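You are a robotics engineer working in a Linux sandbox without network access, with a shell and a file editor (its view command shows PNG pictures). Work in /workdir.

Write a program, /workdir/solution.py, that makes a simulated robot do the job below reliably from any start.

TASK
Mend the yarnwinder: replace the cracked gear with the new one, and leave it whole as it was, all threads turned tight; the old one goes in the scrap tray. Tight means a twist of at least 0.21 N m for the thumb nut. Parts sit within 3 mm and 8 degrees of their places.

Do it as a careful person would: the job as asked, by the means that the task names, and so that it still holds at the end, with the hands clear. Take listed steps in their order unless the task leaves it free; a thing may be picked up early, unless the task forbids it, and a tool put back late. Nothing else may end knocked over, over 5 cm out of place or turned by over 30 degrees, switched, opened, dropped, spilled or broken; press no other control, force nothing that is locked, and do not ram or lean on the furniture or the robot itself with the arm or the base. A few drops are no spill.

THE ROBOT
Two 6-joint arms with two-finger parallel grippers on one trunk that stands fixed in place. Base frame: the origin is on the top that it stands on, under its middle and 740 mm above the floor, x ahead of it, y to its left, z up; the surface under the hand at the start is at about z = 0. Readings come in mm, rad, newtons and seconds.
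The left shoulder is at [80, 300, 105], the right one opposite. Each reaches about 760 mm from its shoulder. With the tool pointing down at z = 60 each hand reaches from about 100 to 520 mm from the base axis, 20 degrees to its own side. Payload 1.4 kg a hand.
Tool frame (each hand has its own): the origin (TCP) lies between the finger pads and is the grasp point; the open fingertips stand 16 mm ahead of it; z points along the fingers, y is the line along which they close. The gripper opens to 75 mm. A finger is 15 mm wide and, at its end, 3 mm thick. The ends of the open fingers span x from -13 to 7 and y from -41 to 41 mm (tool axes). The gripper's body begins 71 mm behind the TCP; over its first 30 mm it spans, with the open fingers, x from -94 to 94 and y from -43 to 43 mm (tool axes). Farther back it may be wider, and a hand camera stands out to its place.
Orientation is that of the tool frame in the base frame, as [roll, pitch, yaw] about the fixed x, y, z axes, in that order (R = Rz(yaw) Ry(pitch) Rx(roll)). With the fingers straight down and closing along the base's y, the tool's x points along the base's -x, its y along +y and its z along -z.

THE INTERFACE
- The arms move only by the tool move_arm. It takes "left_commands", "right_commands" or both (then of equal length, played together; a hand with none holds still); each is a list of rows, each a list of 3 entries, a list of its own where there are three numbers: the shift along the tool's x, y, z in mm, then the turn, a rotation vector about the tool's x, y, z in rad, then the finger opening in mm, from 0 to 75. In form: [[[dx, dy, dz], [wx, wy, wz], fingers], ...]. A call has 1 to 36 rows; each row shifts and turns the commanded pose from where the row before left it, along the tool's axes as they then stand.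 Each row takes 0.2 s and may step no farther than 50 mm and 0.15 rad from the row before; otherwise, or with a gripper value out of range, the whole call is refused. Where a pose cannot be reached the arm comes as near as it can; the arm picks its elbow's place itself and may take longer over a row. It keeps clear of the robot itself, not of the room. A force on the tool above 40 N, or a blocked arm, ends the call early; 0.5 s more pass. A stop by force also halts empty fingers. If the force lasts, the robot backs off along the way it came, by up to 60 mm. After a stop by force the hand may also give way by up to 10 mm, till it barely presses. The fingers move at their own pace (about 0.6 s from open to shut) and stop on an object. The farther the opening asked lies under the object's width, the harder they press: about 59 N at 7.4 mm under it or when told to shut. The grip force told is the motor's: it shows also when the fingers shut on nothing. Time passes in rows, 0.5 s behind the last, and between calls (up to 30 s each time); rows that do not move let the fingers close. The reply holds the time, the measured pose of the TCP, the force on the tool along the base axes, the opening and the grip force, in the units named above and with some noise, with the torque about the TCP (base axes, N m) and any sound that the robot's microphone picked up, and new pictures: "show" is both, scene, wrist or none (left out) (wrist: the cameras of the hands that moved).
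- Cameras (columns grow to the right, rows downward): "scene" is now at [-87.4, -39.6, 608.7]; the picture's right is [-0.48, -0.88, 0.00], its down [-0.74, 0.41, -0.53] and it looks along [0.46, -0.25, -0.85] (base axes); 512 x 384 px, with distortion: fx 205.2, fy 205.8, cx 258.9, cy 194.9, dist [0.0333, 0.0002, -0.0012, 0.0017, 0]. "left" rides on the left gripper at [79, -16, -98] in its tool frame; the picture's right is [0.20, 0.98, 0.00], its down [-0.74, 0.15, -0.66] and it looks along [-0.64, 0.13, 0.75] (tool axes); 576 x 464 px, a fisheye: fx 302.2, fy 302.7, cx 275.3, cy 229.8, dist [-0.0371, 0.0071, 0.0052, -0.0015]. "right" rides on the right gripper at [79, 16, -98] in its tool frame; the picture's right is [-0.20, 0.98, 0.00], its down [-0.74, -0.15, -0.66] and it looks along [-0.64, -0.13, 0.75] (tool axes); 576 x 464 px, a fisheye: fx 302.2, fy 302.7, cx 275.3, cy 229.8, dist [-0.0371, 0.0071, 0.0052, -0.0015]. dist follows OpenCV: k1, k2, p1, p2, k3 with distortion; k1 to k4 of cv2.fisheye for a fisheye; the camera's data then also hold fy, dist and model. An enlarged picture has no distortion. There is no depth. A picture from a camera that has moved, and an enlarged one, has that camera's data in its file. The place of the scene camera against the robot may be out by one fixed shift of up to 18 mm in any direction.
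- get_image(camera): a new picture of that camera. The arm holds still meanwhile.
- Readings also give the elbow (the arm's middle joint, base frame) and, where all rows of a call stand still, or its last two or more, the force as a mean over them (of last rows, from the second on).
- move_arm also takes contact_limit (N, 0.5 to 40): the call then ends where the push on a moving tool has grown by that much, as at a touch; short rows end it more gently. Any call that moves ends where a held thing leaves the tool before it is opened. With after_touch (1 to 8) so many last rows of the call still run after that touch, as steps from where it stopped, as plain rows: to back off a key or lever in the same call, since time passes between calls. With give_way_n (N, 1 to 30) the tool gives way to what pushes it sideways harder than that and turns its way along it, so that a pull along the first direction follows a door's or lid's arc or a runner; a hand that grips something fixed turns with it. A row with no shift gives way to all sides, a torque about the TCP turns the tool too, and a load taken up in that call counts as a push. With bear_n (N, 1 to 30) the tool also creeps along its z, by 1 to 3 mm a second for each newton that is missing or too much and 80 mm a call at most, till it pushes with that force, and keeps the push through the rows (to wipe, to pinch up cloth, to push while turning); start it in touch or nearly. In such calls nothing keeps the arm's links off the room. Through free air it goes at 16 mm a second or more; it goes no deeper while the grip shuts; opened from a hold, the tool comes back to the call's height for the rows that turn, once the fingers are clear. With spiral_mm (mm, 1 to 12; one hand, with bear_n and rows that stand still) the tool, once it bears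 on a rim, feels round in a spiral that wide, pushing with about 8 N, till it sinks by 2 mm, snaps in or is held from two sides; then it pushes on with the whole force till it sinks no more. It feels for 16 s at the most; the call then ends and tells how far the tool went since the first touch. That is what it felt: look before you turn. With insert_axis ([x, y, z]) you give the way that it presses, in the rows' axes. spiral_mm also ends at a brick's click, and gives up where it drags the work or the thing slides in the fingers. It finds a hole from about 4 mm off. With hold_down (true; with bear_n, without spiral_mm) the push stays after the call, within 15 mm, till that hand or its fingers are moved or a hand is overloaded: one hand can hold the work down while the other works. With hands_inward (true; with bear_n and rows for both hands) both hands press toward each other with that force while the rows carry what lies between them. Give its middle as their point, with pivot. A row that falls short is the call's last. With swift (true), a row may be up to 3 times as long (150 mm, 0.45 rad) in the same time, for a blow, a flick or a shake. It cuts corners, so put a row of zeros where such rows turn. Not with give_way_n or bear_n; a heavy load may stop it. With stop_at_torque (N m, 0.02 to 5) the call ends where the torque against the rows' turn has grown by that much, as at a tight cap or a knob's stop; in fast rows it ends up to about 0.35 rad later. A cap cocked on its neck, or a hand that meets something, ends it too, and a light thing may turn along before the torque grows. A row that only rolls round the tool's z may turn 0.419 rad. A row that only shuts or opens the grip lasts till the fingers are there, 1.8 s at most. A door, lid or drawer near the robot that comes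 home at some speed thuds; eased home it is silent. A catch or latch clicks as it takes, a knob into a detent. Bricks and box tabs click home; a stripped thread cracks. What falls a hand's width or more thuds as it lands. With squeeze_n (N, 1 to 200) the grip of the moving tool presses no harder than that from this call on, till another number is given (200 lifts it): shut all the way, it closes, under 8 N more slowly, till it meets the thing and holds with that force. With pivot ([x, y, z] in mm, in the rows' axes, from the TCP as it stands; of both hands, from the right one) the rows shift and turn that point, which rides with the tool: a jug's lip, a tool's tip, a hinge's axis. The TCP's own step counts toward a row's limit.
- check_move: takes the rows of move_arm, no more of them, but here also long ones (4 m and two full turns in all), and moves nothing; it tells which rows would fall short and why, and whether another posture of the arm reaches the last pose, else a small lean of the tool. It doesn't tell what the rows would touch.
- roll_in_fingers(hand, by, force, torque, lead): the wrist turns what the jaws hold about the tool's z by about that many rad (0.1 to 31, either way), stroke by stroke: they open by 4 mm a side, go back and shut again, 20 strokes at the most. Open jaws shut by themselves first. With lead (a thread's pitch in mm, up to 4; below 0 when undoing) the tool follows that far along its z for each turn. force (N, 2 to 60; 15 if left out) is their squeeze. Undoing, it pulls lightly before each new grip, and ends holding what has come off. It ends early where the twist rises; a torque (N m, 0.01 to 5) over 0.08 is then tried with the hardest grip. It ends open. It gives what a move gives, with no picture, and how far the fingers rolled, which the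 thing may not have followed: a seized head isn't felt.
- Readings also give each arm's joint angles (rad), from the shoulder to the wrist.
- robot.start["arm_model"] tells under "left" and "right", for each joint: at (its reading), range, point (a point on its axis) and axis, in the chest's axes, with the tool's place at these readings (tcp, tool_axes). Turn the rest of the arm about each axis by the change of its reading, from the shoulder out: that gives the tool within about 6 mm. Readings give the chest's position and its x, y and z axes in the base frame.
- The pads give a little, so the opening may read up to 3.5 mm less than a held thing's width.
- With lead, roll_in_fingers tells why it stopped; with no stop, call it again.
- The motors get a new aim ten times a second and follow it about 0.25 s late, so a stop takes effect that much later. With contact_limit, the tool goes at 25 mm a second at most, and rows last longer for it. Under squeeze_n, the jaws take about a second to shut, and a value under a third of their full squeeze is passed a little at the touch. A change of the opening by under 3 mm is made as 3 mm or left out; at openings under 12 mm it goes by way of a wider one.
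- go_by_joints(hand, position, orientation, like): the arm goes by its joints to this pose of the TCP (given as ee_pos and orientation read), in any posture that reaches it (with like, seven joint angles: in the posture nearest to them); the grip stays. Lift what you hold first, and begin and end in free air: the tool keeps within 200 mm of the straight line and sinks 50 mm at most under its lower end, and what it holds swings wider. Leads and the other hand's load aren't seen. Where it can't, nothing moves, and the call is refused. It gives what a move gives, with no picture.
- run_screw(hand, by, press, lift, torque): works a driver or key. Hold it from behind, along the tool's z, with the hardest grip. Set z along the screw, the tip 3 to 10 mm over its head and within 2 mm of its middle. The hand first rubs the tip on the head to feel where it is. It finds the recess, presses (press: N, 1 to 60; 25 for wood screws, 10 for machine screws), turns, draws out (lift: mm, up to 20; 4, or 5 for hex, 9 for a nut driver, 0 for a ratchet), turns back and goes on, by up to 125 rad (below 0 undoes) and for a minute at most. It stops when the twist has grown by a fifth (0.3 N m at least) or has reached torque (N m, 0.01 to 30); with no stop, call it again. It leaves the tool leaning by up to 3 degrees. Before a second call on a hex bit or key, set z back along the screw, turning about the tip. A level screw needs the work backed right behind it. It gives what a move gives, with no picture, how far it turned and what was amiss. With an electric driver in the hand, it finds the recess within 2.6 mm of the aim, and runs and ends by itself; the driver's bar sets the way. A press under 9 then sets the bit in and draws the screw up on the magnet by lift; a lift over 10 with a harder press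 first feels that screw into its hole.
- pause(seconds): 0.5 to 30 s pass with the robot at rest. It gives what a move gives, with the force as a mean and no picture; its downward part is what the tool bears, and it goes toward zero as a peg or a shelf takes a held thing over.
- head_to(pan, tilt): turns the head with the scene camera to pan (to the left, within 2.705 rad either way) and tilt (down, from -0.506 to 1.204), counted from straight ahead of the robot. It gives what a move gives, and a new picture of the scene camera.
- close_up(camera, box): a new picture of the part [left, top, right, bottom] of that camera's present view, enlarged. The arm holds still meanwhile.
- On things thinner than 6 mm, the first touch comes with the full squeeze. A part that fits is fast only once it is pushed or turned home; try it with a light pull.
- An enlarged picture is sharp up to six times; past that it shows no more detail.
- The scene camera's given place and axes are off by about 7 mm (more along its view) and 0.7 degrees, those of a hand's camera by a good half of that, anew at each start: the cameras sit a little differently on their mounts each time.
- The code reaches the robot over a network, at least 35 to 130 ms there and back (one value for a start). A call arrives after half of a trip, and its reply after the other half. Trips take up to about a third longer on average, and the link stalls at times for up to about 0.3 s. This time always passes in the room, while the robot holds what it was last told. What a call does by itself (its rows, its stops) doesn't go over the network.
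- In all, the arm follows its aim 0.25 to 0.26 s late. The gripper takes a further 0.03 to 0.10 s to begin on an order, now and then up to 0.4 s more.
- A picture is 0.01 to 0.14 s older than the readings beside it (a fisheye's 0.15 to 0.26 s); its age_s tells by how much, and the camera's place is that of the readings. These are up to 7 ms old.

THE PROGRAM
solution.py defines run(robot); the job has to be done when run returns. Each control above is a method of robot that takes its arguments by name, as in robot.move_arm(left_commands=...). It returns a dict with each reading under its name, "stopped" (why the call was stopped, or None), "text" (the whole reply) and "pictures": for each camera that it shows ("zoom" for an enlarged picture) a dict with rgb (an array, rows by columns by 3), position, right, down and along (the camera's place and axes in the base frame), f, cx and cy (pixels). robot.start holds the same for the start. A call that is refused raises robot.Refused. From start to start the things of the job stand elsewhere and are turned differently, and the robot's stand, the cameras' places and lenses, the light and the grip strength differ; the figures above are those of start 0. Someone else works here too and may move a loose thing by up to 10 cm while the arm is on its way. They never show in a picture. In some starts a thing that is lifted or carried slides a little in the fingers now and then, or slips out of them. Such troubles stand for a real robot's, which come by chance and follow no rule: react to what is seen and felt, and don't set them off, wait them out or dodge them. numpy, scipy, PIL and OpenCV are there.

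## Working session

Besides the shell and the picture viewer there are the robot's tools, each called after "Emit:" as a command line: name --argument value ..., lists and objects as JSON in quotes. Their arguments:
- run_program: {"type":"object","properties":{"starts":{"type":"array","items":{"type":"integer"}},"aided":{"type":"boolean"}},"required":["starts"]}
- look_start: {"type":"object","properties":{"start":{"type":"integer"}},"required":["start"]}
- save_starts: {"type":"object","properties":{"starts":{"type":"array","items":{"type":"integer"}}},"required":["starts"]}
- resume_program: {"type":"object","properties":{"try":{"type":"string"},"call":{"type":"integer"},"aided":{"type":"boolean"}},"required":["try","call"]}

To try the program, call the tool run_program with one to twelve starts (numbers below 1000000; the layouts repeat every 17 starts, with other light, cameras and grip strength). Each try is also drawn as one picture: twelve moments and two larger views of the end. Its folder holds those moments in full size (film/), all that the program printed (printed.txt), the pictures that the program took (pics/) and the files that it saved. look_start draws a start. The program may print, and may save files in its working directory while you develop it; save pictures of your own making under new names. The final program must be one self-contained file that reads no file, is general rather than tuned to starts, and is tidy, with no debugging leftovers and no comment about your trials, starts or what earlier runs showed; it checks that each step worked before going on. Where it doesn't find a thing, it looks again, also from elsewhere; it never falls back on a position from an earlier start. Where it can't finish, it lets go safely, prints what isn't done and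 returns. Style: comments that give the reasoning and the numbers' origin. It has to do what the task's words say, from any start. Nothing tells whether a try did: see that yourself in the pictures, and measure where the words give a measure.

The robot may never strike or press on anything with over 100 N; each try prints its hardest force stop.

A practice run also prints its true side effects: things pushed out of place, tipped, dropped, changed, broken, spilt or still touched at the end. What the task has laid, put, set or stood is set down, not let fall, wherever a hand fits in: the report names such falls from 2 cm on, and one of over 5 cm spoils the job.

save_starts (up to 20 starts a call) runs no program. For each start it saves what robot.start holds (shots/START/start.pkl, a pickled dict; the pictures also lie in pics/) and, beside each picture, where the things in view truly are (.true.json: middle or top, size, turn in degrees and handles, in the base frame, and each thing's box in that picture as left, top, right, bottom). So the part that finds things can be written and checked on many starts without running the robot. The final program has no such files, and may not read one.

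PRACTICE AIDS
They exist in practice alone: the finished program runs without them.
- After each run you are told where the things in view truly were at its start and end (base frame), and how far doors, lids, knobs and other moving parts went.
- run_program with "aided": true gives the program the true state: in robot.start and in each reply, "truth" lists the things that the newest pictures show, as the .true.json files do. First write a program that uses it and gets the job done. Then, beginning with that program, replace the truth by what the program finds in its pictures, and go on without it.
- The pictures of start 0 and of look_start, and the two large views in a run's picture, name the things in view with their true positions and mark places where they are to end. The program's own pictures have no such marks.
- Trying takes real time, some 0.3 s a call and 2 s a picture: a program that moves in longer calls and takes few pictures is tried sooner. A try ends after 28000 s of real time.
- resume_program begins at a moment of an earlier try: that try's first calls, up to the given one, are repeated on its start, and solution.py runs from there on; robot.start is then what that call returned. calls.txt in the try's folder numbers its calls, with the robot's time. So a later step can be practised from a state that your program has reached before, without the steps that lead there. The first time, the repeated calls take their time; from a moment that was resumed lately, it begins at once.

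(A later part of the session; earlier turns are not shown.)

```bash
cd /workdir && cat src/f_find.py src/g_bench.py
```

```text
# ---------------------------------------------------------------- finding things whose place is not known

# The part of the table that the arms can work on.
TABLE = np.array([(x, y, 0) for x in range(-30, 700, 7) for y in range(-700, 701, 7)], float)
# The leaflet's print in squares of 15 mm: "#" is inked, "." is bare.
PRINT = [
    ".############ ..............",
    ".              .............",
    ". ..... .... # ....## ....# ",
    "..# ........................",
    ".#####   .#......#.. ####...",
    ".. ########  .. ## . #####. ",
    "..... . #####..############ ",
    ". ....  .. ##  . # ##     # ",
    ". .... #.... # ....## ....# ",
    ". ##.... .................. ",
    ". #### .###  ... #.....  ...",
    ".##### .#####..###... ## ...",
    "... ## ... ## .#####  #### .",
    "  .... ......    ######     ",
    "......#..## .#..............",
    "....#....##### ...#########.",
    ". ### ..########..#########.",
    ". ####.... ##### .#########.",
    "... ## ..... ###..         .",
    "............................",]


def standing(points, yaws=(0.0,)):
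    """Upright poses at all these points, in all these directions."""
    poses = np.repeat([upright(yaw=yaw) for yaw in yaws], len(points), 0)
    poses[:, :3, 3] = np.tile(points, (len(yaws), 1))
    return poses


def thinned(points, spacing):
    return points[((points - TABLE[0]) % spacing == 0).all(1)]


def peaks(poses, score, count, apart=25.0):
    """The best few poses that are not all alike."""
    chosen = []
    for k in np.argsort(-score)[:400]:
        if len(chosen) < count and all(Arm.length(poses[k], poses[j]) > apart for j in chosen):
            chosen.append(k)
    return chosen


def top_view(group):
    """Points on a group of (shape, pose) as seen from above, their materials, and a ring round it on the table."""
    corners = np.vstack([carry(T, shape.corners) for shape, T in group])
    low, high = corners.min(0), corners.max(0)
    step = np.sqrt(np.prod((high - low)[:2] + 24) / 220)
    x, y = np.meshgrid(*(np.arange(a - 12, b + 12 + step, step) for a, b in zip(low[:2], high[:2])))
    flat = np.c_[x.ravel(), y.ravel(), np.zeros(x.size)]
    rays = unit(flat - 5000 * UP)
    depth, material, _ = cast([(shape, raised(T, -5000)) for shape, T in group], rays)
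    hit = np.isfinite(depth)
    beside = np.linalg.norm(flat[:, None] - flat[hit], axis=2).min(1)
    return 5000 * UP + rays[hit] * depth[hit, None], material[hit], flat[(beside > 6) & (beside < 8 + 1.5 * step)]


class Eye:
    """What a camera shows now. camera is its true pose; known lists (shape, pose) of what may hide things."""

    def __init__(self, robot, name, picture, camera, known):
        self.robot, self.name, self.picture, self.camera = robot, name, picture, camera
        # A hand's camera is less sure of where the table lies than the head's.
        self.doubt = spread((8, 8, 1), (0.7, 0.7, 6)) if name == "scene" else spread((8, 8, 4), (1.5, 1.5, 6))
        self.known = self.in_view(known)
        pixels = np.moveaxis(np.mgrid[2:picture.size[0]:4, 2:picture.size[1]:4], 0, -1)
        rays = picture.rays(pixels.reshape(-1, 2))
        self.depth = cast(self.known, rays)[0].reshape(pixels.shape[:2])
        # Colours are taken against the bare table's.
        down = rays @ camera[:3, :3].T
        ground = camera[:3, 3] - down * camera[2, 3] / np.minimum(down[:, 2:], -1e-3)
        bare = ((ground > TABLE.min(0) - UP) & (ground < TABLE.max(0) + UP)).all(1) & np.isinf(self.depth).ravel()
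        self.tone = np.log(picture.rgb + DARK) @ HUE_AXES.T
        tones = self.tone[pixels[..., 1], pixels[..., 0]].reshape(-1, 3)[bare & picture.shows(rays) | ~bare.any()]
        self.tone -= np.median(tones[tones[:, 2] >= np.percentile(tones[:, 2], 30)], axis=0)

    def in_view(self, group):
        return [(shape, inv(self.camera) @ T) for shape, T in group]

    def likeness(self, material):
        """For each pixel, from 0 to 1. The cameras show colours 0.65 to 1.15 times as deep as COLOURS."""
        *hue, brightness = TONES[material] - TONES[0]
        depth = np.clip(self.tone[..., :2] @ hue / max(np.dot(hue, hue), 1e-6), 0.65, 1.15)
        off = np.linalg.norm(self.tone[..., :2] - depth[..., None] * hue, axis=2)
        return np.exp(-0.5 * (off / (0.06 + 0.06 * np.hypot(*hue))) ** 2 - 0.5 * ((self.tone[..., 2] - brightness) / 0.16) ** 2)

    def sample(self, image, poses, points):
        """For each pose: an image's values at points that go with the pose; hidden ones count nothing."""
        values = []
        for T in np.array_split(inv(self.camera) @ poses, 1 + len(poses) // 4000):
            P = points @ T[:, :3, :3].transpose(0, 2, 1) + T[:, None, :3, 3]
            px = np.clip(self.picture.project(P), -1, 1e4).round().astype(int)
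            u, v = np.moveaxis(np.clip(px, 0, self.picture.size - 1), -1, 0)
            seen = (px[..., 0] == u) & (px[..., 1] == v) & (P[..., 2] > 0)
            values.append(image[v, u] * (seen & (self.depth[u // 4, v // 4] > np.linalg.norm(P, axis=2) - 15)))
        return np.concatenate(values)

    def colour_match(self, group, poses):
        """For each pose of the group: how far its colours show there, and not round it."""
        points, material, ring = top_view(group)
        kinds, counts = np.unique(material, return_counts=True)
        maps = [self.likeness(kind) for kind in kinds]
        inside = [self.sample(image, poses, points[material == kind]).mean(1) for kind, image in zip(kinds, maps)]
        # The thing hides its ring at table height on the far side, and at its own height on the near side.
        outside = np.minimum(*(self.sample(maps[counts.argmax()], poses, ring + z * UP) for z in (0, np.median(points[:, 2]))))
        return np.sqrt(counts) @ inside / np.sqrt(counts).sum() - 0.6 * outside.mean(1)

    def fit(self, group, T, doubt, hiding=()):
        """Fits the group near pose T. Gives the share of its outline that was found, and its pose."""
        group, hiding = ([(shape, T @ U) for shape, U in things] for things in (group, hiding))
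        corners = np.vstack([carry(U, shape.corners) for shape, U in self.in_view(group)])
        pictures = [self.picture, snap(self.robot, self.name, self.picture.box_round(corners, 15, 45, 180))]
        fit = Fit(pictures, self.in_view(group), self.known + self.in_view(hiding), inv(self.camera) @ T, doubt)
        fit.search().refine()
        # The thing has to lie in the picture, with more than half of its outline in plain view.
        bare = Fit(pictures[:1], fit.group, [], fit.about, doubt)
        shown, whole = (sum(line.weight.sum() for line, _ in f.outlines(self.picture, 200)) for f in (fit, bare))
        plain = fit.length > 15 and shown > 0.55 * whole and self.picture.shows(corners).mean() > 0.85
        return fit.quality * plain, T @ pose(fit.step[:3], fit.step[3:])

    def find_winder(self, group, hiding):
        """The green cone tells where it stands; the plate and the crank tell which way."""
        cone = next(T for shape, T in group if shape is CONE)
        poses = standing(TABLE + cone[2, 3] * UP)
        places = poses[peaks(poses, self.colour_match([(CONE, np.eye(4))], poses), 3, 60)]
        poses = standing(places[:, :3, 3], np.arange(0, 360, 4) * DEG) @ inv(cone)
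        for T in poses[peaks(poses, self.colour_match(group, poses), 3, 60)]:
            quality, T = self.fit(group, T, spread(14, (1, 1, 4)), hiding)
            if quality > 0.65:
                return T

    def find_leaflet(self):
        """The sheet is as pale as the table, so it is told by its print, which is darkest in blue light."""
        blue = cv2.GaussianBlur(np.log(self.picture.rgb[..., 2] + DARK), (0, 0), 0.7)
        ink = cv2.GaussianBlur(np.minimum(1, 2 * cv2.morphologyEx(blue, cv2.MORPH_BLACKHAT, np.ones((15, 15)))), (0, 0), 1.2)
        marks = np.array([list(row) for row in PRINT])
        dark, bare = (carry(LEAN, [(0, 202.5 - 15 * j, 292.5 - 15 * i) for i, j in np.argwhere(marks == m)]) for m in "#.")

        def best(poses, thinning, count):
            score = self.sample(ink, poses, dark[::thinning]).mean(1) - self.sample(ink, poses, bare[::2 * thinning - 1]).mean(1)
            return [(score[k], poses[k]) for k in peaks(poses, score, count)]

        coarse = standing(thinned(TABLE[TABLE[:, 0] > 150], 14), np.arange(-60, 61, 6) * DEG)
        fine = standing([(x, y, 0) for x in range(-18, 19, 3) for y in range(-18, 19, 3)], np.arange(-8, 9) * DEG)
        score, T = max((best(T @ fine, 1, 1)[0] for _, T in best(coarse, 3, 4)), key=lambda pair: pair[0])
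        return T @ LEAN if score > 0.33 else None

    def find(self, shape, rests, points, hiding):
        """The pose of a thing that lies at one of these points, in one of its rests (pose at the origin, yaws)."""
        found = []
        for rest, yaws in rests:
            poses = standing(points, yaws)
            score = self.colour_match([(shape, rest)], poses)
            found += [(score[k], poses[k], rest) for k in peaks(poses, score, 2, 40) if score[k] > 0.25]
        least, best = 0.66, None
        for score, T, rest in sorted(found, key=lambda f: -f[0])[:3]:
            if least < 0.85:
                quality, T = self.fit([(shape, rest)], T, self.doubt, [(other, inv(T) @ U) for other, U in hiding])
                if quality > least and tilt_of(T) < 6 * DEG:
                    least, best = quality, level(T) @ rest
        return best


# ---------------------------------------------------------------- what stands where

FULL_TURN = 2 * np.pi
LEANS = np.array([0, 10, 20, 30, 40]) * DEG
TOOTH = {NUT: FULL_TURN / 16, OLD_GEAR: FULL_TURN / 24, NEW_GEAR: FULL_TURN / 24, DOUBLE: FULL_TURN / 20}
HEAD_TURNS = [(-0.5, 1.0), (0.1, 1.0), (0.7, 1.0), (-1.1, 1.0), (0.0, 0.6)]


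class Lost(Trouble):
    """A thing is not in the fingers, or not where it was."""

    def __init__(self, thing, text):
        super().__init__("the %s %s" % (thing.name, text))
        self.thing = thing


class Part(Thing):
    """A part of the winder. The fingertips take it `low` above its foot, across `width`. It meets the winder
    when its foot is down at `entry`. A part that is not round belongs on its seat one way only."""

    def __init__(self, name, shape, seat, width, low, entry, squeeze=22):
        super().__init__(name, shape, seat)
        self.seat, self.width, self.low, self.entry = seat, width, low, entry
        self.squeeze, self.seated, self.spot = squeeze, True, None
        self.round = shape not in (BAR, CRANK)
        self.wide = width + (11 if shape is NUT else 16)  # the opening for taking it

    def grasp(self, yaw, lean=0.0):
        """The tool's pose in the part's frame; a leaning fingertip's corner hangs lower."""
        return hand_pose((0, 0, self.low + 5.8 * np.sin(lean)), yaw, lean) @ pose((2.5 * (self.shape is NUT), 0, 0))

    def grasps(self):
        yaws = np.array([90, -90]) * DEG if self.shape is BAR else YAWS
        grasps = np.array([self.grasp(yaw, lean) for lean in LEANS for yaw in yaws])
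        points = hand_skin(self.wide)
        return grasps[clearance(grasps, points[points[:, 2] < 5], [Thing("", self.shape, np.eye(4))]) > 3]

    def alike(self, T):
        """The poses that are as good as T."""
        return np.array([T @ upright(yaw=a * DEG) for a in range(0, 360, 30 if self.round else 360)])

    def over_seat(self, T):
        return np.linalg.norm((T - self.seat)[:2, 3]) < 20

    def rise(self, T):
        """How far the part has to rise from T to be clear."""
        return max(5, self.entry + 9 - T[2, 3]) if self.over_seat(T) else 40


class Bench:
    """Keeps track of all things. Its frame is the base frame, shifted so that the winder stands where the head's
    camera first shows it; every camera is then set right by the winder."""

    def __init__(self, robot):
        self.robot = robot
        self.arms = [Arm(robot, side) for side in ("right", "left")]
        self.fixed = [Thing("stand", STAND, np.eye(4))]
        self.parts, self.tray = {}, None
        self.head_read, self.head_error = np.eye(4), np.eye(4)

    def lay_out(self, W):
        """Sets up the whole winder at W. The parts are listed in the order in which they come off."""
        self.base = Thing("winder", BASE, W)
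        self.pinion = Thing("cone pinion", PINION, W @ upright(0, PINION_Y, 20))
        self.fixed[1:] = [self.base, self.pinion]
        for name, shape, y, z, *handling in (
                ("yarn cone", CONE, PINION_Y, 70, 37, 25, 84),
                ("axle cap", CAP, GEAR_Y, 85, 22, 2.5, 94, 45),
                ("crank", CRANK, GEAR_Y, 70, 30, 2, 94),
                ("left nut", NUT, STUD_Y, 66.8, 29.5, 5, 86),
                ("right nut", NUT, -STUD_Y, 66.8, 29.5, 5, 86),
                ("bridge bar", BAR, 0, 56, 42, 2, 94, 30),
                ("double gear", DOUBLE, 0, 20, 19.6, 24, 72),
                ("cracked gear", OLD_GEAR, GEAR_Y, 20, 24, 28, 94)):
            self.parts[name] = Part(name, shape, W @ upright(0, y, z), *handling)

    def things(self, *but):
        """All that stands about."""
        but += tuple(arm.held for arm in self.arms)
        return [t for t in self.fixed + [self.tray] + list(self.parts.values()) if t and t not in but]

    def other(self, arm):
        return self.arms[arm is self.arms[0]]

    def loose(self):
        """What stands free on the table."""
        return [t for t in self.things(*self.fixed) if t.pose[2, 3] < 2]

    def seated(self, *shapes):
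        return [p for p in self.parts.values() if p.seated and p.shape in shapes]

    # ------------------------------------------------------------ looking at things whose place is known

    def calibrate(self, arm):
        """Finds where the camera sits on the hand, from the fingers."""
        pictures, hand = [arm.picture(), arm.picture([150, 110, 400, 330])], arm.hand_shapes()
        fit = Fit(pictures, hand[:2], hand[2:], inv(arm.mount), spread(3.5, 0.2)).search().refine()
        if fit.quality > 0.6:
            arm.mount = arm.mount @ inv(fit.motion())
        return fit.quality > 0.6

    def view(self, arm, things):
        """Things as (shape, pose in the frame of the hand's camera)."""
        if arm.held:
            arm.held.pose = arm.tool @ arm.hold
        camera = inv(arm.tool @ arm.mount)
        return [(t.shape, camera @ t.pose) for t in things]

    def cover(self, arm, but):
        """All that may hide something from the hand's camera."""
        things = [t for t in self.things() + [arm.held] if t and t not in but and t.shape is not STAND]
        return self.view(arm, things) + arm.hand_shapes()

    def pictures(self, arm, thing=None):
        """A picture from the hand, and an enlarged one of the thing."""
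        pictures = [arm.picture()]
        if thing:
            (shape, T), = self.view(arm, [thing])
            pictures.append(arm.picture(pictures[0].box_round(carry(T, shape.corners), 25, 70, 140)))
        return pictures

    def sight(self, arm, pictures):
        """Learns from the winder, if it shows, where the hand truly is."""
        tool, doubt = arm.tool, arm.drift.doubt(arm.q, arm.travel)
        if arm.held and arm.held.shape is BAR and arm.held.over_seat(tool @ arm.hold):
            return False  # the bar hides all but one edge, which would mislead
        group = [self.base] + (self.seated(BAR) if arm.drift.seen else self.seated(BAR, NUT, CONE, CAP))
        camera = inv(tool @ arm.mount)
        fit = Fit(pictures, self.view(arm, group), self.cover(arm, group), camera @ pose(tool[:3, 3]), 2 * doubt + spread(0.7, 0.2))
        fit.search().refine()
        if fit.quality < 0.6 or fit.length < 50 or fit.surprise() > 5:
            return False
        # The drift is told what the edges alone say; few edges leave some directions wide open.
        noise = np.linalg.inv(fit.information + np.linalg.inv(spread(300, 60)))
        error = gap(inv(fit.motion() @ camera) @ inv(arm.mount), arm.read)
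        arm.drift.add(arm.q, arm.travel, error - (noise @ fit.pull - fit.step), noise)
        return True

    def locate(self, arm, pictures, thing, doubt):
        """Fits a thing's pose to the pictures; doubt is about its foot, in its own axes or, held, in the tool's."""
        group = self.view(arm, [thing])
        about = arm.tool @ pose((0, 0, 10)) if arm.held is thing else thing.pose
        if thing.shape in TOOTH:
            axis = about[:3, :3].T @ thing.pose[:3, 2]
            lever = np.r_[np.cross(axis, about[:3, :3].T @ (about - thing.pose)[:3, 3]), axis]
            doubt = doubt + np.outer(lever, lever) * (TOOTH[thing.shape] / 3) ** 2
        fit = Fit(pictures, group, self.cover(arm, [thing]), inv(arm.tool @ arm.mount) @ about, doubt).search().refine()
        found = fit.quality > 0.6 and fit.length > 12
        if found:
            thing.pose = about @ pose(fit.step[:3], fit.step[3:]) @ inv(about) @ thing.pose
            if arm.held is thing:
                arm.hold = inv(arm.tool) @ thing.pose
        return found

    def look(self, arm, thing=None, doubt=None, close=False):
        """Whether the hand's camera shows the thing, or with none given the winder."""
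        pictures = self.pictures(arm, thing if close else None)
        sighted = self.sight(arm, pictures)
        return self.locate(arm, pictures, thing, doubt) if thing else sighted

    def check_hold(self, arm):
        part = arm.held
        if part and ("left the tool" in arm.reply["text"] or not 0.6 * part.width < arm.width < part.width + 5):
            part.pose, arm.held = arm.tool @ arm.hold, None
            raise Lost(part, "slipped out of the fingers")

    def look_at_held(self, arm, close=True):
        """Finds how the part sits in the fingers. It can only have slid along them or tipped between them."""
        self.check_hold(arm)
        pictures = self.pictures(arm, arm.held if close else None)
        self.sight(arm, pictures)
        if not any(self.locate(arm, pictures, arm.held, doubt)
                   for doubt in (spread((1, 0.7, 1), (1, 2, 1.5)), spread((4, 1, 5), (2, 14, 4)))):
            raise Trouble("the %s does not show in the fingers as it should" % arm.held.name)

    # ------------------------------------------------------------ searching with the cameras where they are

    def steadfast(self):
        """What cannot have been moved, as (shape, pose)."""
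        return [(t.shape, t.pose) for t in self.things(*self.loose()) if t.shape is not STAND]

    def head_eye(self):
        picture = snap(self.robot, "scene")
        if Arm.length(picture.read, self.head_read) > 2:
            # The head has turned, and its error with it.
            group = [self.base] + self.seated(BAR, CONE)
            eye = Eye(self.robot, "scene", picture, picture.read @ self.head_error, [])
            quality, W = eye.fit(relative(group, self.base.pose), self.base.pose, spread(10, 0.8),
                                 relative(self.things(*group), self.base.pose))
            if quality > 0.6:
                self.head_error = inv(picture.read) @ self.base.pose @ inv(W) @ eye.camera
            self.head_read = picture.read
        hiding = self.steadfast() + [arm.limbs() for arm in self.arms] + [(STAND, np.eye(4))]
        hiding += [(arm.held.shape, arm.tool @ arm.hold) for arm in self.arms if arm.held]
        return Eye(self.robot, "scene", picture, picture.read @ self.head_error, hiding)

    def hand_eye(self, arm):
        picture = arm.picture()
        self.sight(arm, [picture])
        camera = arm.tool @ arm.mount
        hiding = [(shape, camera @ T) for shape, T in arm.hand_shapes() + self.view(arm, [arm.held] if arm.held else [])]
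        hiding += self.steadfast() + [self.other(arm).limbs(), (STAND, np.eye(4))]
        return Eye(self.robot, arm.side, picture, camera, hiding)

    def spot_thing(self, eye, thing, reach=np.inf):
        """Looks for a thing on the free table, within reach of where it was."""
        points = TABLE[np.linalg.norm((TABLE - thing.pose[:3, 3])[:, :2], axis=1) < reach]
        points = points[clearance(standing(points), np.array([2 * UP]), self.things(thing)) > 6]
        # The tray is nearly square and the bar's ends are alike, so each is tried both ways.
        turns, yaws = {TRAY: ((0, 90), range(-45, 45, 15)), BAR: ((0, 180), range(-90, 90, 6)),
                       CRANK: ((0,), range(0, 360, 15))}.get(thing.shape, ((0,), (0,)))
        rests = [(upright(yaw=turn * DEG), np.array(yaws) * DEG) for turn in turns]
        T = eye.find(thing.shape, rests, thinned(points, 14 if thing.shape in (TRAY, BAR) else 7),
                     [(t.shape, t.pose) for t in self.loose() if t is not thing])
        if T is not None:
            thing.pose = T
        return T is not None

    def review(self, eye):
        """Whether a loose thing has been moved; that may be by up to 100 mm. What is hidden is taken to have stayed."""
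        moved = False
        for thing in self.loose():
            before = thing.pose
            if eye.colour_match([(thing.shape, np.eye(4))], before[None])[0] < 0.3 and self.spot_thing(eye, thing, 125):
                if np.linalg.norm((thing.pose - before)[:2, 3]) > 15:
                    moved = True
                else:
                    thing.pose = before
        return moved

    def find_winder(self):
        self.lay_out(np.eye(4))
        group = [self.base] + self.seated(BAR, NUT, CONE, CAP, CRANK)
        for turn in [None] + HEAD_TURNS:
            if turn:
                self.robot.head_to(pan=turn[0], tilt=turn[1])
            picture = snap(self.robot, "scene")
            eye = Eye(self.robot, "scene", picture, picture.read, [])
            W = eye.find_winder(relative(group, np.eye(4)), relative(self.things(*group), np.eye(4)))
            if W is not None:
                self.lay_out(level(W))
                self.head_read, self.head_error = picture.read, inv(picture.read) @ level(W) @ inv(W) @ picture.read
                return
        raise Trouble("the yarnwinder is nowhere to be seen")

    def find_leaflet(self):
        T = self.head_eye().find_leaflet()
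        if T is not None:
            self.fixed.append(Thing("leaflet", LEAFLET, T))
        return T is not None


def relative(things, T):
    """Things as (shape, pose in the frame T); the robot's stand is left out, as the head's camera sits on it."""
    return [(t.shape, inv(T) @ t.pose) for t in things if t.shape is not STAND]
```

```bash
cd /workdir && cat src/h_move.py
```

```text
# ---------------------------------------------------------------- carrying parts

class Mover(Bench):
    """Plans grasps and places, and carries parts from one place to another."""

    def rate(self, arm, part, tools, rise, things):
        """How good each tool pose is for taking or leaving the part and rising from there; below 0 is no use."""
        rating = np.full(len(tools), -1.0)
        swing = np.abs(wrap(np.arctan2(-tools[:, 0, 1], tools[:, 1, 1]) - arm.bearing(tools[0, :3, 3])))
        i = np.flatnonzero(swing < 115 * DEG)
        if len(i):
            error = arm.drift.error(arm.chain.solve(tools[swing.argmin()])[0][0], np.inf)
            joints = arm.chain.solve(nudged_all(np.r_[tools[i], raised(tools[i], rise)], -error))[1].reshape(2, -1).min(0)
            i, joints = i[joints > 0.04], joints[joints > 0.04]
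        if len(i):
            points = hand_skin(part.wide)
            # The fingertips are placed more exactly than the rest of the hand, and may come nearer.
            room = np.minimum.reduce([clearance(tools[i], points[points[:, 2] < 0], things) - 2,
                                      clearance(tools[i], points[points[:, 2] >= 0], things) + 5, lowest(tools[i], BODY) - 5])
            lean = np.arccos(np.clip(-tools[i, 2, 2], -1, 1))
            rating[i] = np.where(room > 3, 15 + np.minimum(room, 16) + 60 * np.minimum(joints, 0.2)
                                 - 3 * swing[i] - 8 * np.abs(lean - 10 * DEG), -1)
        return rating

    def best_place(self, arm, part, grasp, places, things):
        """The rating of the best of some poses to leave the part in, and that pose."""
        rating = self.rate(arm, part, places @ grasp, part.rise(places[0]), things)
        return rating.max(), places[rating.argmax()]

    def best_grasp(self, arm, part, start, places, things):
        """The rating of the best grasp for bringing the part from start into one of some poses, and that grasp."""
        grasps = part.grasps()
        first = self.rate(arm, part, start @ grasps, part.rise(start), things)
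        best, tried = (-1.0, None), []
        for k in np.argsort(-first):
            if first[k] <= max(0, best[0] + 0.5):
                break
            # Where the part may end turned any way, only the lean tells the grasps apart.
            if len(places) == 1 or round(grasps[k][2, 2], 3) not in tried:
                value = min(first[k], self.best_place(arm, part, grasps[k], places, things)[0])
                tried.append(round(grasps[k][2, 2], 3))
                best = max(best, (value, grasps[k]), key=lambda pair: pair[0])
        return best

    def best_arm(self, part, start, places):
        """The arm and the grasp for such a move, or None; the arm that is at work already is preferred."""
        plans = [(*self.best_grasp(arm, part, start, places, self.things(part)), arm) for arm in self.arms]
        plans = [(value - 2 * arm.parked, arm, grasp) for value, grasp, arm in plans if value > 0]
        return max(plans, key=lambda plan: plan[0])[1:] if plans else None

    def spots(self, arm, part, things):
        """Free places on the table that the arm may reach, the handiest first, with their cost."""
        grid = np.array([(x, y, 0) for x in range(80, 440, 12) for y in range(-600, 601, 12)], float)
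        reach = np.linalg.norm((grid - arm.chain.point[0])[:, :2], axis=1)
        turns = np.zeros(1) if part.round else np.arange(-90, 91, 22.5) * DEG
        places = standing(grid[(reach > 160) & (reach < 480)], turns + yaw_of(part.seat))
        room = clearance(places, part.shape.footprint, things)
        # Behind the winder, things are hard to see and to reach.
        behind = np.maximum(0, carry(inv(self.base.pose), places[:, :3, 3])[:, 0])
        cost = (np.linalg.norm((places - part.seat)[:, :2, 3], axis=1) + behind - 4 * room
                + 40 * np.repeat(np.abs(turns), len(places) // len(turns))) / 40
        chosen = []
        for k in np.argsort(cost):
            if room[k] > 18 and all(Arm.length(places[k], T) > 28 for T in chosen):
                chosen.append(places[k])
                yield cost[k], part.alike(places[k])

    def taken(self, part, *but):
        """All that stands about, and the parts that have a place kept for them as if they stood there."""
        return self.things(part, *but) + [Thing(p.name, p.shape, p.spot) for p in self.parts.values()
                                          if p is not part and p.spot is not None and p.seated]

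    def plan_aside(self, part, onward=None, gone=()):
        """The arm, the grasp and the place on the table for a part; from there a hand can take it onward."""
        best, things = (-np.inf,), self.taken(part, *gone)
        for arm in self.arms:
            most = self.best_grasp(arm, part, part.pose, part.pose[None], things)[0]
            for count, (cost, places) in enumerate(self.spots(arm, part, things) if most > 0 else ()):
                cost += 2 * arm.parked
                if most - cost < best[0] + 4 or count > 60:
                    break
                value, grasp = self.best_grasp(arm, part, part.pose, places, things)
                if value > 0 and value - cost > best[0] and (onward is None or self.best_arm(part, places[0], onward)):
                    best = value - cost, arm, grasp, places
        if len(best) == 1:
            raise Trouble("no hand can take the %s to a free place" % part.name)
        return best[1:]

    # ------------------------------------------------------------ moving through the air

    def travel(self, arm, goal, parking=False):
        """The arms only keep clear of each other by stopping, so the other one is parked first."""
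        if not self.other(arm).parked and not parking:
            self.park(self.other(arm))
        points = hand_skin(arm.held.width if arm.held else arm.opening)
        if arm.held:
            points = np.vstack([points, carry(arm.hold, arm.held.shape.skin)])
        for count in (90, 400):
            if way := route(arm, goal, self.things(), points, bool(arm.held), count):
                arm.parked = parking
                return self.steer(arm, way)
        raise Trouble("there is no clear way for the %s hand" % arm.side)

    def steer(self, arm, poses, pace=30.0, **options):
        arrived = arm.go(poses, pace, **options)
        self.check_hold(arm)
        if not arrived:
            arm.parked = False
            raise Trouble("the %s arm did not get there: %s" % (arm.side, arm.reply["stopped"] or "out of reach"))

    def park(self, arm):
        out = 50 * DEG * np.sign(arm.chain.point[0][1])
        point = arm.chain.point[0] * (1, 1, 0) + (220 * np.cos(out), 220 * np.sin(out), 140)
        self.travel(arm, hand_pose(point, out, 10 * DEG), parking=True)

    def watch(self, arm, point, side=0.0):
        """Brings the hand's camera where it sees a point clear of the fingers, from so far round to one side."""
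        choices = [(d, turn, lean) for d in (280, 340, 420) for turn in np.arange(-60, 61, 20) * DEG for lean in LEANS]
        # The fingers fill the picture from its middle down; the point is put 14 degrees above that.
        tools = np.array([hand_pose((0, 0, 0), arm.bearing(point) + side + turn, lean) for _, turn, lean in choices])
        for T, (distance, _, _) in zip(tools, choices):
            T[:3, 3] += point - carry(T @ arm.mount, distance * unit(np.array([0, -0.25, 1])))
        points = hand_skin(75)
        good = ((arm.chain.solve([arm.reading_for(T) for T in tools])[1] > 0.1) & (lowest(tools, points) > 105)
                & (clearance(tools, points, self.things()) >= AMPLE))
        if good.any():
            cost = [distance / 100 + abs(turn) + lean for distance, turn, lean in choices]
            arm.opening = arm.opening if arm.held else 75
            self.travel(arm, tools[np.where(good, cost, np.inf).argmin()])
        return good.any()

    def nearest_arm(self, point):
        return min(self.arms, key=lambda arm: np.linalg.norm(point - arm.chain.point[0]) + 60 * arm.parked)

    def eyes(self, near):
        """Ever more laborious looks over the table, beginning near a point."""
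        yield self.head_eye()
        for arm in sorted(self.arms, key=lambda arm: np.linalg.norm(near - arm.tool[:3, 3])):
            yield self.hand_eye(arm)
        for arm in self.arms:
            if not arm.parked and not arm.held:
                self.park(arm)
                yield self.head_eye()
                yield self.hand_eye(arm)
        for pan, tilt in HEAD_TURNS + HEAD_TURNS[:1]:
            self.robot.head_to(pan=pan, tilt=tilt)
            yield self.head_eye()
        points = [np.array([x, y, 0.0]) for x in (180, 420) for y in range(-550, 551, 220)]
        for point in sorted(points, key=lambda point: np.linalg.norm(point - near)):
            arm = self.nearest_arm(point)
            if not any(a.held for a in self.arms) and self.watch(arm, point):
                yield self.hand_eye(arm)

    def hunt(self, thing):
        if not any(self.spot_thing(eye, thing) for eye in self.eyes(thing.pose[:3, 3])):
            raise Trouble("the %s is nowhere to be seen" % thing.name)

    def check_table(self, arm):
        """Before the hand goes down to the table: someone may have moved a thing while it was on its way."""
        if self.review(self.head_eye()) or self.review(self.hand_eye(arm)):
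            raise Trouble("something has been moved")

    # ------------------------------------------------------------ taking and leaving

    def reach_for(self, arm, part, grasp):
        """Brings the open fingers round the part, going by what the hand's camera shows."""
        arm.opening = 75
        before = part.pose
        self.travel(arm, raised(before @ grasp, max(part.rise(before), part.shape.height - part.low + 8)))
        turn = 0 if part.round else 3
        doubt = spread(0.5, (0.3, 0.3, turn)) if part.seated else spread((5, 5, 2), (0.7, 0.7, turn))
        if not self.look(arm, part, doubt) and not part.seated:
            raise Lost(part, "is not where it was")

        def goal():
            # Finding a gear's teeth elsewhere is no reason to turn the hand.
            return part.pose @ upright(yaw=part.round * yaw_of(inv(part.pose) @ before)) @ grasp

        arm.opening = part.wide
        self.steer(arm, [raised(goal(), 14)], 15)
        if not self.look(arm, part, doubt / 4, close=True) and not part.seated:
            raise Lost(part, "is not where it was")
        self.steer(arm, [goal()], 8)
        arm.settle(goal(), 1.0, 3)

    def close_on(self, arm, part):
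        arm.grip(0, squeeze_n=part.squeeze)
        arm.held, arm.hold = part, inv(arm.tool) @ part.pose
        # The fingers centre it.
        arm.hold[1, 3] -= carry(arm.hold, (0, 0, part.low))[1]
        self.check_hold(arm)

    def lift(self, arm):
        part = arm.held
        part.seated = False
        arm.shift([0, 0, part.rise(arm.tool @ arm.hold) + 2], 6)
        self.look_at_held(arm)

    def pick(self, arm, part, grasp):
        self.reach_for(arm, part, grasp)
        self.close_on(arm, part)
        self.lift(arm)

    def fetch(self, part, places):
        """Gives the arm that then holds the part and can bring it into one of these poses. Where no arm reaches
        both ends, the part changes hands by way of the table."""
        plan = self.best_arm(part, part.pose, places)
        if not plan:
            arm, grasp, halfway = self.plan_aside(part, onward=places)
            self.pick(arm, part, grasp)
            self.set_down(arm, halfway)
            plan = self.best_arm(part, part.pose, places)
        if not plan:
            raise Trouble("no hand can bring the %s to its place" % part.name)
        self.pick(plan[0], part, plan[1])
        return plan[0]

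    def bring(self, arm, places, height):
        """Carries the held part to a height over the best of some poses, and gives that pose."""
        value, place = self.best_place(arm, arm.held, inv(arm.hold), places, self.things())
        if value < 0:
            raise Trouble("the %s cannot be brought to its place as it is held" % arm.held.name)
        self.travel(arm, raised(place @ inv(arm.hold), height))
        return place

    def put_down(self, arm, place):
        """Lowers the held part till it touches, and sees that it stands."""
        part = arm.held
        self.look_at_held(arm, close=False)
        self.steer(arm, [raised(place @ inv(arm.hold), 7)], 10)
        arm.shift([0, 0, -18], 2, rest=0, contact_limit=5)
        self.check_hold(arm)
        self.let_go(arm)
        part.pose = level(part.pose, place[2, 3])
        if not self.look(arm, part, spread((2, 2, 1.5), (0.5, 0.5, 0 if part.round else 3))):
            raise Lost(part, "did not stay where it was set")
        part.pose = level(part.pose, place[2, 3])

    def set_down(self, arm, places):
        place = self.bring(arm, places, 40)
        self.check_table(arm)
        self.put_down(arm, place)

    def set_aside(self, arm):
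        """Sets the held part on the best free place that there is a way to."""
        part, failed = arm.held, []
        for _ in range(6):
            things = self.taken(part)
            rated = [(self.best_place(arm, part, inv(arm.hold), places, things)[0], cost, places)
                     for _, (cost, places) in zip(range(40), self.spots(arm, part, things))
                     if all(Arm.length(places[0], T) > 1 for T in failed)]
            rated = [(value - cost, places) for value, cost, places in rated if value > 0]
            if not rated:
                break
            places = max(rated, key=lambda pair: pair[0])[1]
            try:
                return self.set_down(arm, places)
            except Trouble:
                if not arm.held:
                    raise
                failed.append(places[0])
        raise Trouble("there is no place to set the %s down" % part.name)

    def let_go(self, arm):
        part, arm.held = arm.held, None
        part.pose = arm.tool @ arm.hold
        arm.grip(part.wide)
        arm.go([raised(arm.tool, min(40, part.shape.height - part.low + 15))], 10)
        arm.opening = 75
```

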